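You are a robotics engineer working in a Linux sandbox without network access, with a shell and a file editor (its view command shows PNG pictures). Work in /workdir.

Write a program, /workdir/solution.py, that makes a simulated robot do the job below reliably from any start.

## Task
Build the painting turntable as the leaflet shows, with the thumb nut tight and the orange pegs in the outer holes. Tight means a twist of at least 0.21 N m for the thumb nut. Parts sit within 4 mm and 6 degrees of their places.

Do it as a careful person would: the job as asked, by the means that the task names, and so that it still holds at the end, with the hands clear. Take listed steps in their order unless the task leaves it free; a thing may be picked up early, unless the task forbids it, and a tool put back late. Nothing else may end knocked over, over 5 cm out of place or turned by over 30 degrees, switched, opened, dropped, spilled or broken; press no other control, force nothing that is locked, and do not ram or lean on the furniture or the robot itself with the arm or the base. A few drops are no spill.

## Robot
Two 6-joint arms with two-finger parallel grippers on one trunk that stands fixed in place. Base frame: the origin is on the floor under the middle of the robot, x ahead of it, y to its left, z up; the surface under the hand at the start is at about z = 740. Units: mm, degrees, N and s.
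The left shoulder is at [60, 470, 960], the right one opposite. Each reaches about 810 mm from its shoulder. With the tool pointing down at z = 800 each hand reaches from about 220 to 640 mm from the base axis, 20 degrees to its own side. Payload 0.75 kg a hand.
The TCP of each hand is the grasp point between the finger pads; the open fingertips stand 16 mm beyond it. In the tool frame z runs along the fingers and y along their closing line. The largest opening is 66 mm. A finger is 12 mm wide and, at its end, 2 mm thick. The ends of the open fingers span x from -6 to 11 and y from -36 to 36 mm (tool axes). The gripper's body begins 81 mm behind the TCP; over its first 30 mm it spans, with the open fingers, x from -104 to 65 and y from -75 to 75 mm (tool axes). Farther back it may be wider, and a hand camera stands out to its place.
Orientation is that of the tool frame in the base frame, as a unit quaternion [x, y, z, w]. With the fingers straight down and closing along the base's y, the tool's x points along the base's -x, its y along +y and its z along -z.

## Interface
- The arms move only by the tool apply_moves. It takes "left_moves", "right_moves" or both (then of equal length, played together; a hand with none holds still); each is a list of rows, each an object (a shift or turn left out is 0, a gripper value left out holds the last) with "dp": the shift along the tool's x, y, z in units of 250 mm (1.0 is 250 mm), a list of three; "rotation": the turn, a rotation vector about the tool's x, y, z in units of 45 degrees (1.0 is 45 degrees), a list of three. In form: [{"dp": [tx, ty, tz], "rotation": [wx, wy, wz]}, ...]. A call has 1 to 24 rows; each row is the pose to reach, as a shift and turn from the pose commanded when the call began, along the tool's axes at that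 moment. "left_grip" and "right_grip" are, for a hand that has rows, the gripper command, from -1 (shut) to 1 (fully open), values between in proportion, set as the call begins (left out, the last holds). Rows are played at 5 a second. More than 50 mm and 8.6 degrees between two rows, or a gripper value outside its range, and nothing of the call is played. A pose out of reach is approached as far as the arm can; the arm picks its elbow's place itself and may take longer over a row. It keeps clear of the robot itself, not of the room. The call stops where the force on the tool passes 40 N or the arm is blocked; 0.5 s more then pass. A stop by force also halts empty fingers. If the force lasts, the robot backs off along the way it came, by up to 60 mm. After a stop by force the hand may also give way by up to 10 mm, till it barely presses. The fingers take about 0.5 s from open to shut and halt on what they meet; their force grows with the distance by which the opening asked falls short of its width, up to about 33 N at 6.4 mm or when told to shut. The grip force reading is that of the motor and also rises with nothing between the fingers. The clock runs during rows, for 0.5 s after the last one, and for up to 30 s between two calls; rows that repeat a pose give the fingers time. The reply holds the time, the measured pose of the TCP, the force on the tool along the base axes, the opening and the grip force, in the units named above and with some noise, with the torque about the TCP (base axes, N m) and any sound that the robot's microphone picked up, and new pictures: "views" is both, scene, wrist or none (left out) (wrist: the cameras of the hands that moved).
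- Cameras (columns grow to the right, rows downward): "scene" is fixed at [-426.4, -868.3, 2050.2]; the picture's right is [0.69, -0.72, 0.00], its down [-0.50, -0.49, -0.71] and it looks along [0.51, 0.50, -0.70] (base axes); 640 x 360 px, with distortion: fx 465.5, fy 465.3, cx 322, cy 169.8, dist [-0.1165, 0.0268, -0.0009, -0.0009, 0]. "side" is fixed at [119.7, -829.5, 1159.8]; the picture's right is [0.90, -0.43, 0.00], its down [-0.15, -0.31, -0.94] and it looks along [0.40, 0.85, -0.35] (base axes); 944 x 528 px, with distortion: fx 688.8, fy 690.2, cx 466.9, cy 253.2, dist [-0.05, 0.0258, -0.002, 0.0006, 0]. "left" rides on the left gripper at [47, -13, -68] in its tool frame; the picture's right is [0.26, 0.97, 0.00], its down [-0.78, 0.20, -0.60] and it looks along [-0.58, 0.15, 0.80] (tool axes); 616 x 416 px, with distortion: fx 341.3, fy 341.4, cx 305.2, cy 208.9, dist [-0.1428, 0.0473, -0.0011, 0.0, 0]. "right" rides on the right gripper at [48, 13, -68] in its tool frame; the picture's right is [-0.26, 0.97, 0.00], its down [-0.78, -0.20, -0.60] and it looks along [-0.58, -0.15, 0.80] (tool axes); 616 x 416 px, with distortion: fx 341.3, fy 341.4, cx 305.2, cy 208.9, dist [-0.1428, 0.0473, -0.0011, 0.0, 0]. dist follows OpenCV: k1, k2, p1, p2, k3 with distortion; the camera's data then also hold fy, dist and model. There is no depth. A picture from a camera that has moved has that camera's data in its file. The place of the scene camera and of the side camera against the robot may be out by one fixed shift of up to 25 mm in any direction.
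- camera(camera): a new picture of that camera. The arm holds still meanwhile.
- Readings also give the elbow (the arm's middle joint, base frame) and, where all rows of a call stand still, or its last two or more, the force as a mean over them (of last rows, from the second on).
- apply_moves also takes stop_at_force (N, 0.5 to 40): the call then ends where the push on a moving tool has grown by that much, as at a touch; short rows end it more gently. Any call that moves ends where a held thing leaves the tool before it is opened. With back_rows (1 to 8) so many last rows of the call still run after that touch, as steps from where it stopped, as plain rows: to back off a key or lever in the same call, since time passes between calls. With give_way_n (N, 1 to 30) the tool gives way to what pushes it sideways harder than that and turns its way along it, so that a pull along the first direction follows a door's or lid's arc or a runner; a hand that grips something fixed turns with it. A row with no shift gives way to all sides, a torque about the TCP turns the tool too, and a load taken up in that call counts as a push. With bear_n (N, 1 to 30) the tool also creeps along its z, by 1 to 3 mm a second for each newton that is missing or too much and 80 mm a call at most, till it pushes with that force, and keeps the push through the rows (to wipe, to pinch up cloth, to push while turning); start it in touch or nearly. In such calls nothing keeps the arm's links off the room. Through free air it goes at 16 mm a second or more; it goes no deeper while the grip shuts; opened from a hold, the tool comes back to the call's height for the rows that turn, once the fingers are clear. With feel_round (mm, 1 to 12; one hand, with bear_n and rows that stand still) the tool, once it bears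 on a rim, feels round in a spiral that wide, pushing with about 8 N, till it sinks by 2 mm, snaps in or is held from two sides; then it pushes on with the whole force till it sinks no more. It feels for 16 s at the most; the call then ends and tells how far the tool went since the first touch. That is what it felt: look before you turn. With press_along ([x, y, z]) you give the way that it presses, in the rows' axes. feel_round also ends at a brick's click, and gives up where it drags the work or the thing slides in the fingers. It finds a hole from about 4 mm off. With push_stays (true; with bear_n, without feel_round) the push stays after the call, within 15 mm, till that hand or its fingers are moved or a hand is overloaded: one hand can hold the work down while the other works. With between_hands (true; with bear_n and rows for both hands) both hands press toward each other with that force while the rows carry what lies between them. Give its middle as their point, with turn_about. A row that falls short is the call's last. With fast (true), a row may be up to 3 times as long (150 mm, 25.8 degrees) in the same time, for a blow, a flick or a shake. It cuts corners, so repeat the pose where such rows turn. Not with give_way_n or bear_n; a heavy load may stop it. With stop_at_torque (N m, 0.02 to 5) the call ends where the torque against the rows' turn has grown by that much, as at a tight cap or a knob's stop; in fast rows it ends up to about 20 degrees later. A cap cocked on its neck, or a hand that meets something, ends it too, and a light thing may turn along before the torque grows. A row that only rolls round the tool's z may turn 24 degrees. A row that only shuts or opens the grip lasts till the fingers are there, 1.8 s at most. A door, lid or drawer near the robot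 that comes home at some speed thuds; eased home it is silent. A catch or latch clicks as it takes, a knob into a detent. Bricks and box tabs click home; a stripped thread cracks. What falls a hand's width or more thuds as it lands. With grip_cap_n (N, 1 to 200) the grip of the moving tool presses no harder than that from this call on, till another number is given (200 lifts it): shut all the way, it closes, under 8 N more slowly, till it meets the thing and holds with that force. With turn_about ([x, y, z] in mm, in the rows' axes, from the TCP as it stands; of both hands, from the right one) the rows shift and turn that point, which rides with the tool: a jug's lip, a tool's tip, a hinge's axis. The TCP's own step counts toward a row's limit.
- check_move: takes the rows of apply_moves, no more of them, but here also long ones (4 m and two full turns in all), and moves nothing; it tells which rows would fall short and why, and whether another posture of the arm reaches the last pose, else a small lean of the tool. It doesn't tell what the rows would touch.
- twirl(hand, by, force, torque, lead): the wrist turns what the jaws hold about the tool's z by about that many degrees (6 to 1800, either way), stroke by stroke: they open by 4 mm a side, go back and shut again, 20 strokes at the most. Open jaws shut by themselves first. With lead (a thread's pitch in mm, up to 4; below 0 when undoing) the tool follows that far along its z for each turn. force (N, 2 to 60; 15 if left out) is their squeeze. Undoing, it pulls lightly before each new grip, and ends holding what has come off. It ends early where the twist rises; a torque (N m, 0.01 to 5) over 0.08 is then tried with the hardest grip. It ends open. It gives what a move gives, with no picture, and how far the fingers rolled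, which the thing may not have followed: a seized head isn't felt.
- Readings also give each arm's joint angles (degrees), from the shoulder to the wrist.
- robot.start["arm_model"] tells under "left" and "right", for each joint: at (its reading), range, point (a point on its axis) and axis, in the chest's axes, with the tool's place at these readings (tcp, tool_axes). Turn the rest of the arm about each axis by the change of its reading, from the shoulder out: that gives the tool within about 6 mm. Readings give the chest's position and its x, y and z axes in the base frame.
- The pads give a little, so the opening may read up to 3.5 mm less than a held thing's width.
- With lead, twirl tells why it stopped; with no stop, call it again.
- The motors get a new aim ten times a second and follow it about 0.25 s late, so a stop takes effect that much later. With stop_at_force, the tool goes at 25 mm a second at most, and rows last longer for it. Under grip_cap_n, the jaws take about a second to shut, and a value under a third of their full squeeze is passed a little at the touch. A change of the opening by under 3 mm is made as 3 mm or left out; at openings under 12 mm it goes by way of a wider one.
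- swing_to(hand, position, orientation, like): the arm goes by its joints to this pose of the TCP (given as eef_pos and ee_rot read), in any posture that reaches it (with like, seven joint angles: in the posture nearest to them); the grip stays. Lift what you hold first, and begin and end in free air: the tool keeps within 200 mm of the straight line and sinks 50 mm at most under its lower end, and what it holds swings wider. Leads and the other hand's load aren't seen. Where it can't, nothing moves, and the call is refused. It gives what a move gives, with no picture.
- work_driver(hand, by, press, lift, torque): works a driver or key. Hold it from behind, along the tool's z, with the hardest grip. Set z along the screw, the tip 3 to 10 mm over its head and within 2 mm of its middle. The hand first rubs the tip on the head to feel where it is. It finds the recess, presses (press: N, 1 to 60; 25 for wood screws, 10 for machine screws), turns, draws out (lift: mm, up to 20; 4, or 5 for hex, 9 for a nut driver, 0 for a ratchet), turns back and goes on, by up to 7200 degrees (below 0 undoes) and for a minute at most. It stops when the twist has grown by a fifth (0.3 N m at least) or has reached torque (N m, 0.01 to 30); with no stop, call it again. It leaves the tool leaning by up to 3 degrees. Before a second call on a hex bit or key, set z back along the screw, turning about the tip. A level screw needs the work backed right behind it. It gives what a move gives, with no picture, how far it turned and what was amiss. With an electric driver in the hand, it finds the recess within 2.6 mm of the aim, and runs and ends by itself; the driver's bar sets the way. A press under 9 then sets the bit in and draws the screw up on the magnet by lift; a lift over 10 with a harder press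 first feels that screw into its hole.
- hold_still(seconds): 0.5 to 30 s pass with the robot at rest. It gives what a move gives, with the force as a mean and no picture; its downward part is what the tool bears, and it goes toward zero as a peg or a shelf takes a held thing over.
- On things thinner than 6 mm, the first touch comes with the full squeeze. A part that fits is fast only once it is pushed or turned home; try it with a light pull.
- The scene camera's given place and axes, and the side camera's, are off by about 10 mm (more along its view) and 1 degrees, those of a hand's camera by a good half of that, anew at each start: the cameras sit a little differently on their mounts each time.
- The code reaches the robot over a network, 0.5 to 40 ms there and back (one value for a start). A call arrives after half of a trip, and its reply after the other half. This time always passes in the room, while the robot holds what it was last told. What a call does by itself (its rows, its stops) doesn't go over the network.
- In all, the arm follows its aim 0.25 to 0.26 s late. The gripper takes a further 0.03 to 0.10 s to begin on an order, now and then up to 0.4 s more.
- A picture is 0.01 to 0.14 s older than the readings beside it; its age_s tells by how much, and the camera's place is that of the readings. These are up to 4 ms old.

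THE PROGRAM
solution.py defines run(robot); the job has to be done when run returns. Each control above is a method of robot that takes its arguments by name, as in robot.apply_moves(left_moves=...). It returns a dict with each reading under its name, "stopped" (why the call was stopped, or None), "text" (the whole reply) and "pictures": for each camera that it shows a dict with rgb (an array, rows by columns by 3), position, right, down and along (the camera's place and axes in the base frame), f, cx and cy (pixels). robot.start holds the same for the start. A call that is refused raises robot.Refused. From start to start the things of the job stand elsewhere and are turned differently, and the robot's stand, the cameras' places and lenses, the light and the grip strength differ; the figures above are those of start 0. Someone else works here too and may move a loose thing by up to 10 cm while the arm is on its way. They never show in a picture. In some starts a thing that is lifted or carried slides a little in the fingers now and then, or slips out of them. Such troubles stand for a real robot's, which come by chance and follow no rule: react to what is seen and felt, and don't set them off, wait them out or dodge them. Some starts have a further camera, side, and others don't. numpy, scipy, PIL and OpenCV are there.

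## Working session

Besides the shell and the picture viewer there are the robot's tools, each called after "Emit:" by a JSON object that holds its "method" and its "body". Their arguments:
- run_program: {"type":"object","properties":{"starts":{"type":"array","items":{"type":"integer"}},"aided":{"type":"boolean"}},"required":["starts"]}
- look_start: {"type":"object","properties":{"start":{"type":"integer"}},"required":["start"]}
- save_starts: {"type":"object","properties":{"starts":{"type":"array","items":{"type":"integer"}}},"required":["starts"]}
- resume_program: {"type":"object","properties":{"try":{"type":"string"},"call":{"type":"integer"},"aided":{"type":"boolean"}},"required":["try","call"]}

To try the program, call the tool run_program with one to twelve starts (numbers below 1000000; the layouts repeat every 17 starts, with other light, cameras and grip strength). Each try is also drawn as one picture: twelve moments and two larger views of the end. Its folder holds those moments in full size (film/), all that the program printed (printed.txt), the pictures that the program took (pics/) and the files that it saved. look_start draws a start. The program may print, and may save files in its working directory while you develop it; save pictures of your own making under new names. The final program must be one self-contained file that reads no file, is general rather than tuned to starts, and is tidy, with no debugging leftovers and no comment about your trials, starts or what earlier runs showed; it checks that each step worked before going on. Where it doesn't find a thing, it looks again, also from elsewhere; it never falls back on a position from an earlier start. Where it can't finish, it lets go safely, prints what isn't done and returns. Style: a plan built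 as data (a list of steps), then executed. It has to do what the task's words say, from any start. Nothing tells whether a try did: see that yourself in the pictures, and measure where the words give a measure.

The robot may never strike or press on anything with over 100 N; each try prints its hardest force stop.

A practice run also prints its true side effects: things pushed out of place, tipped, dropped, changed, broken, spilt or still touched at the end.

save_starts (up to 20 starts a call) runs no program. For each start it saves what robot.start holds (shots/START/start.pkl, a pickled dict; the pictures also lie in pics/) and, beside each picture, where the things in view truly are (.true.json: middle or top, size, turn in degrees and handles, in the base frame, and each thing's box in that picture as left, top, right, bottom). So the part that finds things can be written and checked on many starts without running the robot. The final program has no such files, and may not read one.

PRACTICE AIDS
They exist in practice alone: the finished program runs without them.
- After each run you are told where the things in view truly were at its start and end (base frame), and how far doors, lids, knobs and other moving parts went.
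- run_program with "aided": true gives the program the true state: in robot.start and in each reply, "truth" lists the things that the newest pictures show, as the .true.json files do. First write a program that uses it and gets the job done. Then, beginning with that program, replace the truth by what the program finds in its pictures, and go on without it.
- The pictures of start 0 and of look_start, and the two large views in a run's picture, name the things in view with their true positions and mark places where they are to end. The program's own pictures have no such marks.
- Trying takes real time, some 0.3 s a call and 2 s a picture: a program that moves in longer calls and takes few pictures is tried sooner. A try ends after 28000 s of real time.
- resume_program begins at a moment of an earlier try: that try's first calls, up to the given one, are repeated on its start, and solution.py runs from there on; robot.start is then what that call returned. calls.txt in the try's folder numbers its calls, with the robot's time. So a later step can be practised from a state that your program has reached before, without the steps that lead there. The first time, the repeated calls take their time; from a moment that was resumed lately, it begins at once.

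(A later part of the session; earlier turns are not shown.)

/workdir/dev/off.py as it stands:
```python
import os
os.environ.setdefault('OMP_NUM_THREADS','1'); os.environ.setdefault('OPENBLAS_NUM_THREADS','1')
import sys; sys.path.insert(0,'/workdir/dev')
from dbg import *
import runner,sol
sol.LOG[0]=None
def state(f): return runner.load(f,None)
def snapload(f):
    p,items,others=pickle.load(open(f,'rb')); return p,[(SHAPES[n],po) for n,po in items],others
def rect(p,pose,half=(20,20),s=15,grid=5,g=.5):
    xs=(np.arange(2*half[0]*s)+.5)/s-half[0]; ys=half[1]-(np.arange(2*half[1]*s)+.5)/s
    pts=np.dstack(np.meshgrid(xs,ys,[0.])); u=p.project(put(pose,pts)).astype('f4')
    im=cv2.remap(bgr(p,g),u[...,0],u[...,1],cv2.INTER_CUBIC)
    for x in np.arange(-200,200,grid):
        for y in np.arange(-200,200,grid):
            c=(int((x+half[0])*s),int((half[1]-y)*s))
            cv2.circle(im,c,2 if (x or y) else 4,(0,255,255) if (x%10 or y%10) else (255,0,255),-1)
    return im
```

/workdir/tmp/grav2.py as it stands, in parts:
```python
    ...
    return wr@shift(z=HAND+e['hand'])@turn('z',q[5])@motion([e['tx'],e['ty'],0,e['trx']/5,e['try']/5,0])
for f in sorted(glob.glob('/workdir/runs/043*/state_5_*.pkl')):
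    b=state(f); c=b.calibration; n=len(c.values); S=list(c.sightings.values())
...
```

Emit:
{"method": "run_program", "body": {"starts": [7,8,9,10,11,12,13,14,15,16,18,19]}}

```text
start 7: the program ran to its end; ended at 416 s after 229 calls; force stops 0; side effects: none; picture: runs/045_start7/film.png
truly, at the start (base frame, mm): 
truly, at the end (base frame, mm): 
Trouble in the step "draw the base nearer": the right arm was stopped
done wall 414 cpu 68 calls 229

start 8: the program ran to its end; ended at 513 s after 249 calls; force stops 0; side effects: none; picture: runs/045_start8/film.png
truly, at the start (base frame, mm): 
truly, at the end (base frame, mm): 
Trouble in the step "draw the base nearer": the base does not slide
done wall 482 cpu 87 calls 249

start 9: the program ran to its end; ended at 337 s after 167 calls; force stops 0; side effects: none; picture: runs/045_start9/film.png
truly, at the start (base frame, mm): ball bearing middle [311.0, -164.0, 744.0], turned 114.0 degrees; turntable hub middle [333.0, -82.0, 764.0], turned -73.0 degrees; cross arm middle [614.0, -210.0, 746.0], turned 34.0 degrees; cross arm middle [543.0, -306.0, 746.0], turned 4.0 degrees; canvas peg middle [381.0, -346.0, 756.0], turned -3.0 degrees; grooved post middle [422.0, 382.0, 788.0], turned -67.0 degrees; splash panel middle [468.0, 285.0, 788.0], turned 2.0 degrees; canvas peg middle [529.0, -364.0, 749.0], turned 6.0 degrees; grooved post middle [617.0, 316.0, 788.0], turned -111.0 degrees; splash panel middle [469.0, 249.0, 788.0], turned 2.0 degrees; canvas peg middle [637.0, -382.0, 749.0], turned 165.0 degrees; grooved post middle [700.0, 269.0, 788.0], turned -57.0 degrees; splash panel middle [471.0, 213.0, 788.0], turned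 2.0 degrees; canvas peg middle [736.0, -231.0, 756.0], turned -67.0 degrees; grooved post middle [672.0, 425.0, 788.0], turned -93.0 degrees; splash panel middle [472.0, 177.0, 788.0], turned 2.0 degrees
truly, at the end (base frame, mm): ball bearing middle [311.0, -164.0, 744.0], turned 114.0 degrees; turntable hub middle [422.0, -225.0, 764.0], turned -90.0 degrees; cross arm middle [614.0, -210.0, 746.0], turned 34.0 degrees; cross arm middle [543.0, -306.0, 746.0], turned 4.0 degrees; canvas peg middle [381.0, -346.0, 756.0], turned -3.0 degrees; grooved post middle [422.0, 382.0, 788.0], turned -67.0 degrees; splash panel middle [468.0, 285.0, 788.0], turned 2.0 degrees; canvas peg middle [529.0, -364.0, 749.0], turned 6.0 degrees; grooved post middle [617.0, 316.0, 788.0], turned -111.0 degrees; splash panel middle [469.0, 249.0, 788.0], turned 2.0 degrees; canvas peg middle [637.0, -382.0, 749.0], turned 165.0 degrees; grooved post middle [700.0, 269.0, 788.0], turned -57.0 degrees; splash panel middle [471.0, 213.0, 788.0], turned 2.0 degrees; canvas peg middle [736.0, -231.0, 756.0], turned -67.0 degrees; grooved post middle [672.0, 425.0, 788.0], turned -93.0 degrees; splash panel middle [472.0, 177.0, 788.0], turned 2.0 degrees
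done wall 390 cpu 66 calls 167

start 10: the program ran to its end; ended at 293 s after 145 calls; force stops 0; side effects: none; picture: runs/045_start10/film.png
truly, at the start (base frame, mm): 
truly, at the end (base frame, mm): 
done wall 349 cpu 57 calls 145

start 11: the program ran to its end; ended at 385 s after 189 calls; force stops 0; side effects: none; picture: runs/045_start11/film.png
truly, at the start (base frame, mm): 
truly, at the end (base frame, mm): 
Trouble in the step "clear the way of the base": the hub was not where it had been
done wall 425 cpu 73 calls 189

start 12: the program ran to its end; ended at 367 s after 190 calls; force stops 0; side effects: none; picture: runs/045_start12/film.png
truly, at the start (base frame, mm): ball bearing middle [573.0, -480.0, 744.0], turned 76.0 degrees; turntable hub middle [381.0, -58.0, 764.0], turned -10.0 degrees; cross arm middle [410.0, -261.0, 746.0], turned 2.0 degrees; cross arm middle [607.0, -292.0, 746.0], turned 26.0 degrees; canvas peg middle [298.0, -71.0, 756.0], turned -95.0 degrees; grooved post middle [398.0, 323.0, 788.0], turned -71.0 degrees; splash panel middle [584.0, 297.0, 788.0], turned -15.0 degrees; canvas peg middle [461.0, -412.0, 763.0], turned -88.0 degrees; grooved post middle [498.0, 406.0, 788.0], turned -122.0 degrees; splash panel middle [574.0, 262.0, 788.0], turned -15.0 degrees; canvas peg middle [506.0, -410.0, 763.0], turned -88.0 degrees; grooved post middle [727.0, 326.0, 788.0], turned -121.0 degrees; splash panel middle [565.0, 227.0, 788.0], turned -15.0 degrees; canvas peg middle [660.0, -444.0, 756.0], turned 113.0 degrees; grooved post middle [728.0, 381.0, 788.0], turned -58.0 degrees; splash panel middle [555.0, 193.0, 788.0], turned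 -15.0 degrees
truly, at the end (base frame, mm): ball bearing middle [573.0, -480.0, 744.0], turned 76.0 degrees; turntable hub middle [291.0, -178.0, 764.0], turned 31.0 degrees; cross arm middle [410.0, -261.0, 746.0], turned 2.0 degrees; cross arm middle [607.0, -292.0, 746.0], turned 26.0 degrees; canvas peg middle [287.0, -354.0, 756.0], turned -125.0 degrees; grooved post middle [398.0, 323.0, 788.0], turned -71.0 degrees; splash panel middle [584.0, 297.0, 788.0], turned -15.0 degrees; canvas peg middle [461.0, -412.0, 763.0], turned -88.0 degrees; grooved post middle [498.0, 406.0, 788.0], turned -122.0 degrees; splash panel middle [574.0, 262.0, 788.0], turned -15.0 degrees; canvas peg middle [506.0, -410.0, 763.0], turned -88.0 degrees; grooved post middle [727.0, 326.0, 788.0], turned -121.0 degrees; splash panel middle [565.0, 227.0, 788.0], turned -15.0 degrees; canvas peg middle [660.0, -444.0, 756.0], turned 113.0 degrees; grooved post middle [728.0, 381.0, 788.0], turned -58.0 degrees; splash panel middle [555.0, 193.0, 788.0], turned -15.0 degrees
done wall 400 cpu 66 calls 190

start 13: the program ran to its end; ended at 282 s after 139 calls; force stops 0; side effects: none; picture: runs/045_start13/film.png
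truly, at the start (base frame, mm): ball bearing middle [632.0, -272.0, 744.0], turned -168.0 degrees; turntable hub middle [331.0, -176.0, 764.0], turned -155.0 degrees; cross arm middle [501.0, -176.0, 746.0], turned 166.0 degrees; cross arm middle [571.0, -327.0, 746.0], turned 6.0 degrees; canvas peg middle [423.0, -450.0, 756.0], turned 109.0 degrees; grooved post middle [516.0, 436.0, 788.0], turned -107.0 degrees; splash panel middle [468.0, 296.0, 788.0], turned -9.0 degrees; canvas peg middle [540.0, -415.0, 763.0], turned -81.0 degrees; grooved post middle [598.0, 272.0, 788.0], turned -82.0 degrees; splash panel middle [463.0, 260.0, 788.0], turned -9.0 degrees; canvas peg middle [627.0, -155.0, 756.0], turned -114.0 degrees; grooved post middle [553.0, 362.0, 788.0], turned -80.0 degrees; splash panel middle [457.0, 224.0, 788.0], turned -9.0 degrees; canvas peg middle [643.0, -348.0, 749.0], turned 11.0 degrees; grooved post middle [793.0, 334.0, 788.0], turned -52.0 degrees; splash panel middle [452.0, 189.0, 788.0], turned -9.0 degrees
truly, at the end (base frame, mm): ball bearing middle [632.0, -272.0, 744.0], turned -168.0 degrees; turntable hub middle [331.0, -176.0, 764.0], turned -155.0 degrees; cross arm middle [501.0, -176.0, 746.0], turned 166.0 degrees; cross arm middle [571.0, -327.0, 746.0], turned 6.0 degrees; canvas peg middle [423.0, -450.0, 756.0], turned 109.0 degrees; grooved post middle [516.0, 436.0, 788.0], turned -107.0 degrees; splash panel middle [468.0, 296.0, 788.0], turned -9.0 degrees; canvas peg middle [540.0, -415.0, 763.0], turned -81.0 degrees; grooved post middle [598.0, 272.0, 788.0], turned -82.0 degrees; splash panel middle [463.0, 260.0, 788.0], turned -9.0 degrees; canvas peg middle [627.0, -155.0, 756.0], turned -114.0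 degrees; grooved post middle [553.0, 362.0, 788.0], turned -80.0 degrees; splash panel middle [457.0, 224.0, 788.0], turned -9.0 degrees; canvas peg middle [643.0, -348.0, 749.0], turned 11.0 degrees; grooved post middle [793.0, 334.0, 788.0], turned -52.0 degrees; splash panel middle [452.0, 189.0, 788.0], turned -9.0 degrees
done wall 346 cpu 56 calls 139

start 14: the program ran to its end; ended at 333 s after 167 calls; force stops 0; side effects: none; picture: runs/045_start14/film.png
truly, at the start (base frame, mm): 
truly, at the end (base frame, mm): 
done wall 385 cpu 66 calls 167

start 15: the program ran to its end; ended at 282 s after 142 calls; force stops 0; side effects: none; picture: runs/045_start15/film.png
truly, at the start (base frame, mm): 
truly, at the end (base frame, mm): 
done wall 336 cpu 58 calls 142

start 16: the program ran to its end; ended at 282 s after 145 calls; force stops 0; side effects: none; picture: runs/045_start16/film.png
truly, at the start (base frame, mm): 
truly, at the end (base frame, mm): 
done wall 344 cpu 55 calls 145

start 18: the program ran to its end; ended at 292 s after 145 calls; force stops 0; side effects: none; picture: runs/045_start18/film.png
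truly, at the start (base frame, mm): 
truly, at the end (base frame, mm): 
done wall 353 cpu 59 calls 145

start 19: the program ran to its end; ended at 333 s after 165 calls; force stops 0; side effects: none; picture: runs/045_start19/film.png
truly, at the start (base frame, mm): 
truly, at the end (base frame, mm): 
done wall 382 cpu 66 calls 165
```

```bash
cd /workdir && for n in 7 8 11; do echo "#### $n"; grep -v '      \. \|travel\| lag \|^  File\|^    [a-z~^]\|^$\|  base ' runs/045_start$n/log.txt | sed -n '/step 2 /,$p' | cut -c1-170 | awk '/drag/{c++; if(c%3!=0) next} {print}' | head -70; done; grep -h missing runs/045*/log.txt
```

```text
#### 7
  68 === step 2 clear the way of the base wall 251 cpu 41
  68 way (328.0 35.0 769.5 y-7.0 l0.0)
  68   grasp bearing (394.2 12.1 740.0 y0.0 l0.0) tool (389.1 12.1 757.5 y0.0 l168.0) cost 4.43 opening 52
  72   see bearing [(393.1 12.9 740.4 y0.0 l0.0) m0.80 s1.00 t0.91] moved [-1.1  0.8  0.4]
  79   see bearing [(393.0 13.0 740.7 y0.0 l0.0) m0.79 s1.00 t0.61] moved [-0.1  0.1  0.3]
  82   shut 28.60 25.00 error [ 0.46 -0.56 -0.38  0.32  0.22  0.11]
  86   load bearing [(391.7 11.4 775.7 y0.3 l0.8) m0.80 s0.87 t0.00] change [ 0.13 -0.12  0.21 -0.01  0.06 -0.01] or 0.80 [-0.1 -0.2  0.5 -0.  -1.3 -0. ] width 28.60
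  96   see bearing [(268.9 -250.6 739.8 y-150.0 l0.0) m0.98 s1.00 t1.00] moved [-1.1 -0.6 -0.2]
  96 === step 3 draw the base nearer wall 302 cpu 48
  96 hold (552.6 17.1 791.0 y-163.3 l136.0)
 102   shut 9.90
 106     drag [555.14  18.16   0.  ] [-15.77   1.03   0.  ] -0.03 [ 2.5 -2.   0.5  1.3 -0.  -0.8] [14.1 11.1 -6.5] 9.90 779.54
 109     drag [540.9   14.41   0.  ] [-8.28  4.78  0.  ] 0.59 [ 3.5 -2.1  0.8  1.5 -0.3 -0.6] [13.1  7.5 -5.3] 9.90 780.09
 112     drag [528.38  14.29   0.  ] [-9.24  4.9   0.  ] 1.12 [ 4.4 -2.1  1.   1.1 -0.8 -0.6] [14.   6.  -5.9] 9.90 779.82
 115     drag [511.06  17.51   0.  ] [-12.15   1.68   0.  ] 0.38 [ 4.9 -1.9  0.5  1.4 -0.6 -0.7] [12.2  2.6 -4. ] 9.90 780.11
 118     drag [488.67  19.76   0.  ] [-9.99 -0.57  0.  ] -0.16 [ 4.7 -1.8  0.4  1.6 -0.5 -0.4] [13.8  7.  -4.4] 9.90 780.29
 121     drag [468.82  20.19   0.  ] [-10.36  -1.01   0.  ] -0.03 [ 4.4 -1.8  0.1  2.4 -0.3 -1.3] [12.   4.2 -4.8] 9.90 780.10
 124     drag [449.39  19.56   0.  ] [-11.16  -0.38   0.  ] -0.09 [ 4.3 -1.8  0.1  2.4 -0.2 -1.3] [13.3  7.7 -6.2] 9.50 780.38
 127     drag [430.29  19.53   0.  ] [-12.29  -0.34   0.  ] -0.12 [ 4.2 -1.8  0.   2.8 -0.2 -1.4] [12.   6.6 -5.4] 9.50 780.26
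 130     drag [412.28  19.41   0.  ] [-13.57   3.16   0.  ] -0.90 [ 4.5 -1.7  0.   2.4 -0.3 -0.8] [12.4  4.7 -4.6] 9.50 780.36
 133     drag [390.84  22.6    0.  ] [-11.41   3.37   0.  ] -1.00 [ 4.7 -1.4 -0.3  1.8 -0.4 -0.6] [ 9.3  2.  -5.7] 9.50 780.49
 136     drag [369.18  28.77   0.  ] [-9.03  0.58  0.  ] -1.47 [ 4.2 -1.4 -0.6  2.5 -0.3 -1.4] [8.2 1.2 0.2] 9.50 780.72
 139 !! stopped in row 1 (right hand): the held thing left the tool; the commanded pose is now the measured one
 139 TROUBLE draw the base nearer the right arm was stopped Traceback (most recent call last):
sol.Trouble: the right arm was stopped
 146 hold (552.6 17.1 791.0 y-163.3 l136.0)
 153   shut 0.00
 155     drag [547.52  35.66   0.  ] [  5.33 -16.48   0.  ] -2.44 [-0.2 -1.2  0.4 -1.2 -0.8  0.8] [ 0.5  1.3 -1.7] 0.00 782.70
 158     drag [550.59  20.39   0.  ] [-11.22  -1.2    0.  ] -0.92 [-0.1 -1.8  1.2 -1.5 -0.3  1.8] [ 6.9  9.  -3.8] 0.00 780.52
 161     drag [530.66  19.11   0.  ] [-11.52   0.07   0.  ] -0.20 [-0.1 -1.5  0.5 -1.  -0.   1.2] [ 5.2  8.2 -4.7] 0.00 780.86
 164     drag [510.08  17.73   0.  ] [-11.17   1.46   0.  ] 0.06 [-0.1 -1.5  0.6 -1.2 -0.4  1.3] [ 5.3  8.2 -4.1] 0.00 781.20
 167     drag [489.96  19.17   0.  ] [-11.27   0.02   0.  ] 0.12 [-0.2 -1.6  1.  -1.5 -0.6  1.5] [ 4.9  8.2 -3.6] 0.00 781.86
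 170     drag [469.79  20.39   0.  ] [-11.34  -1.21   0.  ] -0.16 [-0.1 -1.4  0.7 -1.1 -0.2  1.2] [ 4.6  7.  -3.2] 0.00 782.96
 173     drag [449.45  19.2    0.  ] [-11.22  -0.02   0.  ] -0.30 [-0.  -1.2  0.4 -1.   0.5  1.3] [ 3.4  6.8 -3.8] 0.00 783.04
 176     drag [428.84  19.3    0.  ] [-10.84  -0.11   0.  ] 0.05 [-0.2 -1.2  0.2 -0.   0.2  0.3] [ 3.8  6.9 -3.7] 0.00 783.53
 179     drag [408.92  21.29   0.  ] [-10.2    1.28   0.  ] -1.07 [-0.1 -1.   0.2 -0.7  0.4  1.1] [ 2.6  6.7 -3.7] 0.00 784.52
 182     drag [395.75  20.72   0.  ] [-16.32   5.24   0.  ] -0.29 [ 0.7 -0.9  0.2 -0.1  0.3  0.4] [ 4.2  5.8 -3.5] 0.00 785.83
 185     drag [384.24  19.48   0.  ] [-11.24   7.62   0.  ] 0.84 [ 2.4 -0.6 -0.2  0.2 -0.3  0.6] [ 4.2 -1.8 -1.9] 0.00 787.75
 188     drag [370.5   25.87   0.  ] [-10.35   3.48   0.  ] 0.38 [ 3.2 -0.  -0.8  0.2 -0.9  0.3] [  3.  -10.8   0.6] 0.00 791.06
 191     drag [362.81  28.08   0.  ] [-15.52   3.53   0.  ] 0.21 [ 4.6 -0.2 -0.2  0.1 -0.6  0.6] [ 7.8 -4.6  1. ] 0.00 792.71
 194     drag [304.9   54.42   0.  ] [ 29.53 -20.55   0.  ] -5.73 [-0.1 -0.5  0.2  0.1 -0.   0.7] [ 1.2  5.7 -2.3] 0.00 790.57
 197     drag [331.36  33.42   0.  ] [-3.36  1.58  0.  ] -1.83 [-0.3 -0.6 -0.5  0.1  0.2  0.2] [ 0.2 -1.  -2.6] 0.00 786.14
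 200     drag [329.07  36.03   0.  ] [-1.07 -1.03  0.  ] -0.48 [-0.   0.1 -0.6  0.4  0.2  0.4] [ 0.1 -2.8  0.6] 0.00 792.58
 206 === step 4 measure the base wall 370 cpu 53
 216 calibrated right (352.5 41.0 768.3 y-3.7 l0.0) [-0.7  -0.36  0.33  1.59  0.18  0.68] [0.91 0.74 0.69 0.43 0.84 0.77 0.69 1.72 0.87 1.25 0.75 0.9  0.93 1.02 0.5  0.61
 229 calibrated left (352.3 41.2 768.8 y-3.8 l0.0) [-1.35  0.46 -0.8   3.39  0.28 -1.08] [0.96 0.74 0.75 0.25 0.8  0.93 0.7  2.16 0.87 1.16 0.73 0.87 0.97 0.86 0.38 0.52 
#### 8
 117 === step 2 clear the way of the base wall 372 cpu 65
 117 way (328.0 45.0 768.2 y-7.0 l0.0)
 117   grasp hub (330.9 56.1 740.0 y73.6 l0.0) tool (332.1 51.2 766.0 y103.6 l168.0) cost 4.41 opening 66
 121   see hub [(331.7 55.5 738.8 y74.8 l0.0) m0.83 s1.00 t1.00] moved [ 0.8 -0.6 -1.2]
 126   see hub [(331.7 55.6 738.8 y74.8 l0.0) m0.79 s1.00 t0.96] moved [0. 0. 0.]
 129   shut 57.00 33.00 error [-0.27 -0.15  0.84  0.28  0.17 -0.09]
 133   load hub [(328.3 52.0 770.3 y74.9 l1.4) m0.72 s0.85 t0.90] change [ 0.09 -0.25 -1.36  0.23 -0.32  0.  ] or 0.72 [ 0.1 -0.2 -1.4  0.2 -0.3  0. ] width 57.00
 142   see hub [(418.0 -275.5 738.4 y179.6 l0.0) m0.78 s1.00 t0.95] moved [-2.  -0.5 -1.6]
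 142 === step 3 draw the base nearer wall 408 cpu 73
 142 hold (553.4 17.8 789.7 y-163.1 l136.0)
 150   shut 9.30
 154     drag [545.39  33.84   0.  ] [  8.23 -13.94   0.  ] -2.43 [-1.3 -2.   0.5 -0.6  0.2 -0.4] [ 8.8 15.9 -8. ] 9.30 778.22
 157     drag [544.18  29.12   0.  ] [ 2.66 -9.22  0.  ] -2.09 [-3.2 -1.8  0.1 -0.6  0.7  0. ] [ 3.8 15.9 -7. ] 9.60 778.42
 160     drag [543.57  14.59   0.  ] [-17.08   5.3    0.  ] 0.44 [-2.5 -2.   0.7 -0.8  0.3  0.3] [ 6.8 16.7 -7.8] 9.60 778.54
 163     drag [540.27   6.19   0.  ] [-13.77  13.7    0.  ] 2.17 [ 0.4 -2.   0.5 -0.4  0.  -0.3] [10.1 11.8 -9.1] 9.60 778.81
 166 TROUBLE draw the base nearer the base does not slide Traceback (most recent call last):
sol.Trouble: the base does not slide
 173 hold (553.4 17.8 789.7 y-163.1 l136.0)
 180   shut 3.80
 182     drag [555.42  25.39   0.  ] [-1.8  -5.49  0.  ] -1.14 [ 0.9 -1.  -0.9 -1.2 -1.   0.7] [-3.6 -6.8 -9.3] 3.80 778.44
 185     drag [543.85  23.98   0.  ] [-10.58  -4.08   0.  ] -0.90 [ 0.1 -2.   0.7 -0.7  0.1  0.6] [10.5 14.9 -7.5] 3.80 778.96
 188     drag [531.47  12.83   0.  ] [-11.75   7.07   0.  ] 0.67 [ 1.5 -1.9  0.5 -0.7  0.2  0.9] [11.3 11.3 -8.3] 3.80 779.22
 191     drag [522.5   10.68   0.  ] [-9.57  9.21  0.  ] 1.46 [ 3.2 -1.7  0.1 -0.2 -0.2  0.5] [10.1  3.6 -7.4] 3.80 779.45
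 194     drag [506.36  17.58   0.  ] [-6.99  2.31  0.  ] 0.74 [ 3.8 -2.   0.8 -0.6 -0.8  1. ] [12.2  5.1 -4.7] 3.80 779.63
 197     drag [488.75  20.94   0.  ] [-9.72 -1.05  0.  ] -0.05 [ 3.5 -1.8  0.3  0.3 -0.4  0.1] [11.3  6.4 -7.2] 3.80 780.28
 200     drag [468.05  21.74   0.  ] [-9.36 -1.84  0.  ] -0.25 [ 3.2 -1.8  0.5  0.2 -0.5  0.1] [10.8  7.3 -6.5] 3.80 780.43
 203     drag [448.41  20.35   0.  ] [-10.07  -0.45   0.  ] -0.44 [ 3.1 -1.6  0.   0.5 -0.   0.2] [11.3  7.  -8.6] 3.80 781.11
 206     drag [428.9   19.69   0.  ] [-10.9    0.21   0.  ] 0.15 [ 3.1 -1.6  0.2  0.3 -0.   0.1] [10.7  6.  -7. ] 3.80 781.34
 209     drag [410.1   21.31   0.  ] [-11.39   3.97   0.  ] -1.11 [ 3.3 -1.6  0.1  0.5 -0.   0.4] [ 8.2  6.8 -8.8] 3.80 781.47
 212     drag [389.07  26.23   0.  ] [-9.64  4.42  0.  ] -1.43 [ 3.3 -1.  -0.8  0.6  0.   0.3] [ 6.4 -1.9 -4.5] 3.80 781.80
 215     drag [354.19  42.01   0.  ] [ 5.95 -5.98  0.  ] -3.00 [ 0.5 -0.6 -1.1 -1.1  0.   0.8] [ -2.1 -10.7  -8.4] 3.80 781.70
 218     drag [353.48  37.34   0.  ] [-12.62   4.07   0.  ] -1.54 [ 0.4 -0.6 -1.4 -0.4  0.3  0.3] [ -1.5  -8.1 -10.2] 3.80 781.92
 221     drag [333.42  43.03   0.  ] [-5.42  1.97  0.  ] -0.53 [ 0.8 -0.6 -1.3 -0.4  0.1  0.1] [-1.4 -8.7 -9.4] 3.80 782.29
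 224     drag [327.44  45.2    0.  ] [ 0.56 -0.2   0.  ] -0.17 [ 0.6 -0.5 -1.3 -0.5  0.   0.2] [-1.4 -8.7 -8.3] 3.80 782.42
 230 === step 4 measure the base wall 454 cpu 76
 238 calibrated right (304.2 35.9 768.2 y-3.2 l0.0) [-1.18 -0.29  0.38  2.88 -0.02  0.99] [1.06 0.81 0.83 0.71 1.1  0.93 0.54 1.11 0.6  1.04 1.8  0.81 0.77 1.28 0.97 1.14
 249 calibrated left (303.7 34.7 768.7 y-3.2 l0.0) [ 1.04 -0.36  0.62 -2.66 -0.29 -1.3 ] [0.96 0.83 0.89 0.47 1.14 1.06 0.85 1.26 0.48 0.94 1.85 0.97 0.66 1.57 1.24 1.04 
#### 11
  68 === step 2 clear the way of the base wall 244 cpu 41
  68 way (328.0 45.0 768.9 y-7.0 l0.0)
  68   grasp hub (303.9 -74.8 740.0 y32.4 l0.0) tool (305.0 -72.7 765.8 y-117.6 l180.0) cost 2.73 opening 66
  71   see hub [(290.3 -66.9 740.0 y27.0 l0.0) m0.01 s1.00 t0.00] moved [-13.6   7.9  -0. ]
  71 TROUBLE clear the way of the base the hub was not where it had been Traceback (most recent call last):
sol.Trouble: the hub was not where it had been
  89   find hub [(255.6 -122.1 740.0 y41.9 l0.0) m0.88 s1.00 t0.98]
  89 way (328.0 45.0 768.9 y-7.0 l0.0)
  89   grasp hub (255.6 -122.1 740.0 y41.9 l0.0) tool (253.2 -122.0 765.8 y-3.1 l180.0) cost 3.05 opening 66
  93   see hub [(254.8 -122.5 737.9 y43.3 l0.0) m0.78 s1.00 t0.62] moved [-0.8 -0.4 -2.1]
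  96   see hub [(254.6 -122.4 737.8 y42.6 l0.0) m0.75 s1.00 t0.55] moved [-0.2  0.1 -0.1]
  99   shut 57.60 33.00 error [ 0.74  0.52 -0.54  0.44 -0.16 -0.2 ]
 103   load hub [(253.5 -122.6 777.2 y42.5 l0.6) m0.73 s0.83 t0.02] change [ 0.22 -0.12 -1.86  0.01  0.66 -0.09] or 0.73 [ 0.3 -0.1 -2.  -0.   1.1  0.2] width 57.60
 113   see hub [(370.6 -249.2 740.0 y-103.0 l0.0) m0.72 s1.00 t0.84] moved [ 0.6  0.8 -0. ]
 113 === step 3 draw the base nearer wall 349 cpu 59
 113 hold (553.6 21.2 791.1 y-146.6 l144.0)
 120   shut 9.70
 124     drag [550.19  28.73   0.  ] [-11.86  -4.38   0.  ] -0.81 [ 1.1 -2.1  0.5 -0.1 -0.1  0.5] [14.4 12.5 -7. ] 9.70 778.86
 127     drag [533.56  20.61   0.  ] [-15.29   3.74   0.  ] 0.59 [ 1.7 -2.   0.4  0.4 -0.3 -0.1] [12.8 10.5 -7.2] 9.70 778.89
 130     drag [520.17  18.9    0.  ] [-8.58  5.46  0.  ] 0.93 [ 3.1 -2.   0.6 -0.2 -0.7  0.5] [13.9  7.5 -7.8] 9.70 779.05
 133     drag [504.68  22.23   0.  ] [-6.46  2.12  0.  ] 0.60 [ 3.7 -2.   0.5  0.5 -0.6 -0.2] [11.1  4.7 -6. ] 9.70 778.64
 136     drag [486.95  25.92   0.  ] [-8.78 -1.56  0.  ] -0.20 [ 3.3 -1.9  0.4  0.5 -0.7 -0.2] [12.6  5.6 -6. ] 9.70 778.86
 139     drag [466.93  25.72   0.  ] [-8.82 -1.37  0.  ] -0.56 [ 3.  -1.7 -0.1  0.4 -0.2  0.2] [11.   5.4 -6.2] 9.70 778.94
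 142     drag [448.72  24.52   0.  ] [-10.66  -0.16   0.  ] -0.34 [ 2.9 -1.8 -0.1  0.2 -0.   0.6] [ 9.9  5.5 -8.2] 9.70 778.69
 145     drag [428.78  24.28   0.  ] [-10.78   0.07   0.  ] -0.01 [ 2.9 -1.8  0.3 -0.4 -0.6  1.2] [10.5  7.2 -7.5] 9.70 779.09
 148     drag [410.28  25.45   0.  ] [-11.56   3.32   0.  ] -0.39 [ 3.  -1.9  0.3 -0.2 -0.7  0.6] [ 9.7  5.4 -8.1] 9.70 778.77
 151     drag [389.89  30.8    0.  ] [-10.46   2.41   0.  ] -1.00 [ 3.1 -1.8  0.2 -0.3 -0.6  0.8] [ 9.6  3.5 -8.7] 9.70 778.95
 154     drag [369.9   35.57   0.  ] [-9.75  2.05  0.  ] -1.12 [ 3.  -1.8  0.2 -0.2 -0.7  0.4] [ 9.9  5.2 -9.5] 9.70 778.99
 157     drag [351.14  39.72   0.  ] [-10.29   2.33   0.  ] -1.44 [ 3.  -1.7 -0.1  0.2 -0.1  0.3] [ 8.8  4.5 -8.5] 9.70 778.89
 160     drag [330.45  44.57   0.  ] [-2.45  0.43  0.  ] -1.03 [ 2.4 -1.6 -0.3  0.7 -0.3 -0.3] [ 7.5  1.8 -7.2] 9.40 779.13
 164 dragged (325.5 44.8 768.9 y-6.1 l0.0)
 168 === step 4 measure the base wall 386 cpu 61
 178 calibrated right (328.0 47.0 767.4 y-0.8 l0.0) [-0.32 -0.19 -0.27  2.45  0.09  2.31] [1.1  1.04 0.81 0.93 1.1  1.03 0.99 1.26 0.61 0.49 1.13 0.91 0.52 1.54 1.14 0.75
 189 calibrated left (327.3 46.3 768.4 y-0.7 l0.0) [ 1.12 -0.44  0.55 -1.54  1.58 -2.43] [1.1  0.92 0.9  1.33 1.39 1.11 0.69 1.47 0.54 0.5  1.1  0.97 0.61 1.6  1.19 0.5  
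```

```bash
cd /workdir && sed -i 's/runs\/043\*/runs\/045*/; /c.misses(c.values)/s/; print(c.misses.*//' tmp/grav2.py && python3 tmp/grav2.py
```

```text
/workdir/runs/045_start10/state_5_145.pkl
base 86.8
   [(61, 'tx'), (75, 'hand'), (79, 'srx'), (80, 'trx'), (80, 'sry')]
   [(53, 'trx'), (54, 'sry'), (54, 'srx'), (56, 'up'), (57, 'scale2')]
   [(45, 'sry'), (46, 'srx'), (48, 'up'), (49, 'scale2'), (50, 'sz')]
   [(38, 'srx'), (41, 'sy'), (42, 'up'), (42, 'scale2'), (43, 'sz')]
   ['tx', 'trx', 'sry', 'srx'] [ 0.8  0.7 -1.2  1.7  0.7  0.7  0.2  1.1] all 23.4
/workdir/runs/045_start11/state_5_189.pkl
base 177.9
   [(111, 'sry'), (142, 'tx'), (143, 'sy'), (147, 'srx'), (165, 'up')]
   [(75, 'tx'), (79, 'sy'), (100, 'scale3'), (101, 'scale5'), (102, 'fore')]
   [(44, 'sy'), (62, 'fore'), (63, 'scale3'), (64, 'up'), (68, 'scale5')]
   [(39, 'trx'), (41, 'srx'), (42, 'up'), (42, 'try'), (42, 'scale4')]
   ['sry', 'tx', 'sy', 'trx'] [ 2.  -1.1  0.9  0.9 -2.   2.  -1.   1.4] all 26.1
/workdir/runs/045_start12/state_5_190.pkl
base 150.3
   [(97, 'sry'), (100, 'srx'), (122, 'tx'), (134, 'wy'), (139, 'hand')]
   [(70, 'tx'), (83, 'srx'), (88, 'wy'), (88, 'hand'), (91, 'trx')]
   [(61, 'srx'), (63, 'trx'), (66, 'scale4'), (66, 'up'), (66, 'wy')]
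   [(53, 'trx'), (56, 'up'), (57, 'wy'), (59, 'hand'), (59, 'upx')]
   ['sry', 'tx', 'srx', 'trx'] [ 1.3 -0.9  0.7  0.8 -0.1  1.4 -1.7  1.4] all 35.5
/workdir/runs/045_start13/state_5_139.pkl
base 157.7
   [(71, 'sry'), (120, 'srx'), (135, 'tx'), (139, 'ey'), (140, 'wy')]
   [(44, 'tx'), (64, 'hand'), (66, 'wy'), (68, 'trx'), (69, 'scale5')]
   [(40, 'trx'), (40, 'up'), (42, 'upx'), (42, 'wy'), (42, 'scale5')]
   [(36, 'up'), (37, 'sy'), (38, 'wy'), (38, 'upx'), (38, 'scale5')]
   ['sry', 'tx', 'trx', 'up'] [ 0.2  2.7  0.9  0.9 -0.6  1.3 -0.6 -0.7] all 26.5
/workdir/runs/045_start14/state_5_167.pkl
base 175.4
   [(112, 'sy'), (149, 'fore'), (150, 'scale3'), (151, 'tx'), (151, 'up')]
   [(91, 'tx'), (101, 'hand'), (106, 'trx'), (107, 'up'), (107, 'scale5')]
   [(83, 'up'), (84, 'trx'), (86, 'upx'), (87, 'srx'), (88, 'sry')]
   [(77, 'trx'), (80, 'sry'), (80, 'srx'), (81, 'wy'), (81, 'erx')]
   ['sy', 'tx', 'up', 'trx'] [-2.2  2.2  0.6  0.8 -0.8 -0.9 -1.2  1.4] all 50.1
/workdir/runs/045_start15/state_5_142.pkl
base 128.2
   [(89, 'sry'), (95, 'tx'), (104, 'srx'), (107, 'hand'), (117, 'wy')]
   [(59, 'tx'), (72, 'hand'), (81, 'trx'), (82, 'sy'), (84, 'ey')]
   [(49, 'trx'), (52, 'sy'), (54, 'ey'), (55, 'hand'), (56, 'scale1')]
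   [(45, 'sy'), (46, 'ey'), (47, 'hand'), (47, 'srx'), (47, 'scale1')]
   ['sry', 'tx', 'trx', 'sy'] [ 1.2 -1.2  0.8  0.9 -1.4  1.4  0.7 -0.8] all 34.8
/workdir/runs/045_start16/state_5_145.pkl
base 267.7
   [(86, 'sry'), (179, 'wy'), (180, 'srx'), (210, 'tx'), (229, 'ey')]
   [(42, 'tx'), (74, 'wy'), (76, 'hand'), (82, 'trx'), (82, 'scale1')]
   [(36, 'trx'), (38, 'wy'), (39, 'up'), (40, 'upx'), (40, 'try')]
   [(33, 'wy'), (33, 'up'), (35, 'upx'), (35, 'try'), (35, 'scale2')]
   ['sry', 'tx', 'trx', 'wy'] [-3.5 -1.3  0.9  1.  -1.3  1.1  0.5 -0.1] all 23.8
/workdir/runs/045_start18/state_5_145.pkl
base 256.0
   [(152, 'sy'), (163, 'srx'), (177, 'ey'), (185, 'sry'), (209, 'fore')]
   [(83, 'srx'), (114, 'sry'), (116, 'tx'), (125, 'wy'), (129, 'ey')]
   [(62, 'tx'), (72, 'hand'), (77, 'trx'), (80, 'wy'), (80, 'scale5')]
   [(55, 'trx'), (58, 'up'), (59, 'upx'), (59, 'sry'), (59, 'ey')]
   ['sy', 'srx', 'tx', 'trx'] [ 2.9 -3.  -1.1  2.4  0.7  0.7 -1.2  1.4] all 41.8
/workdir/runs/045_start19/state_5_165.pkl
base 100.6
   [(71, 'tx'), (84, 'srx'), (85, 'sy'), (88, 'hand'), (90, 'wy')]
   [(54, 'sy'), (60, 'srx'), (63, 'scale2'), (63, 'fore'), (64, 'ey')]
   [(47, 'srx'), (50, 'trx'), (51, 'up'), (51, 'scale4'), (51, 'scale5')]
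   [(42, 'trx'), (42, 'sry'), (43, 'up'), (44, 'sz'), (45, 'upx')]
   ['tx', 'sy', 'srx', 'trx'] [ 0.8  0.8  1.1 -1.1 -0.8  0.6 -1.   1.4] all 25.5
/workdir/runs/045_start7/state_5_229.pkl
base 138.1
   [(102, 'tx'), (109, 'srx'), (118, 'hand'), (122, 'sz'), (127, 'scale2')]
   [(83, 'srx'), (84, 'sz'), (89, 'sy'), (93, 'scale2'), (93, 'scale3')]
   [(68, 'sz'), (74, 'sy'), (76, 'trx'), (76, 'up'), (77, 'hand')]
   [(61, 'sy'), (61, 'trx'), (65, 'scale4'), (65, 'hand'), (66, 'wy')]
   ['tx', 'srx', 'sz', 'sy'] [ 0.7  0.9  0.1  1.1  0.8 -2.   0.9 -0.9] all 45.8
/workdir/runs/045_start8/state_5_249.pkl
base 194.1
   [(106, 'sry'), (157, 'wy'), (164, 'srx'), (169, 'tx'), (179, 'scale5')]
   [(79, 'sy'), (86, 'tx'), (92, 'scale5'), (94, 'scale3'), (96, 'up')]
   [(56, 'tx'), (69, 'hand'), (72, 'scale5'), (73, 'trx'), (74, 'wy')]
   [(49, 'trx'), (50, 'up'), (52, 'scale5'), (53, 'upx'), (54, 'srx')]
   ['sry', 'sy', 'tx', 'trx'] [-1.2 -2.8 -2.1  2.1  0.9  0.6 -1.4  1.4] all 29.6
/workdir/runs/045_start9/state_5_167.pkl
base 192.5
   [(122, 'sy'), (144, 'srx'), (149, 'tx'), (155, 'ey'), (159, 'sry')]
   [(77, 'tx'), (90, 'srx'), (106, 'wy'), (107, 'sry'), (109, 'hand')]
   [(56, 'srx'), (66, 'sry'), (71, 'wy'), (71, 'trx'), (72, 'ey')]
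   [(48, 'trx'), (50, 'sry'), (52, 'up'), (54, 'upx'), (54, 'erx')]
   ['sy', 'tx', 'srx', 'trx'] [ 2.4 -2.4  0.9  0.9 -1.2  1.2 -1.3  1.7] all 30.3
```

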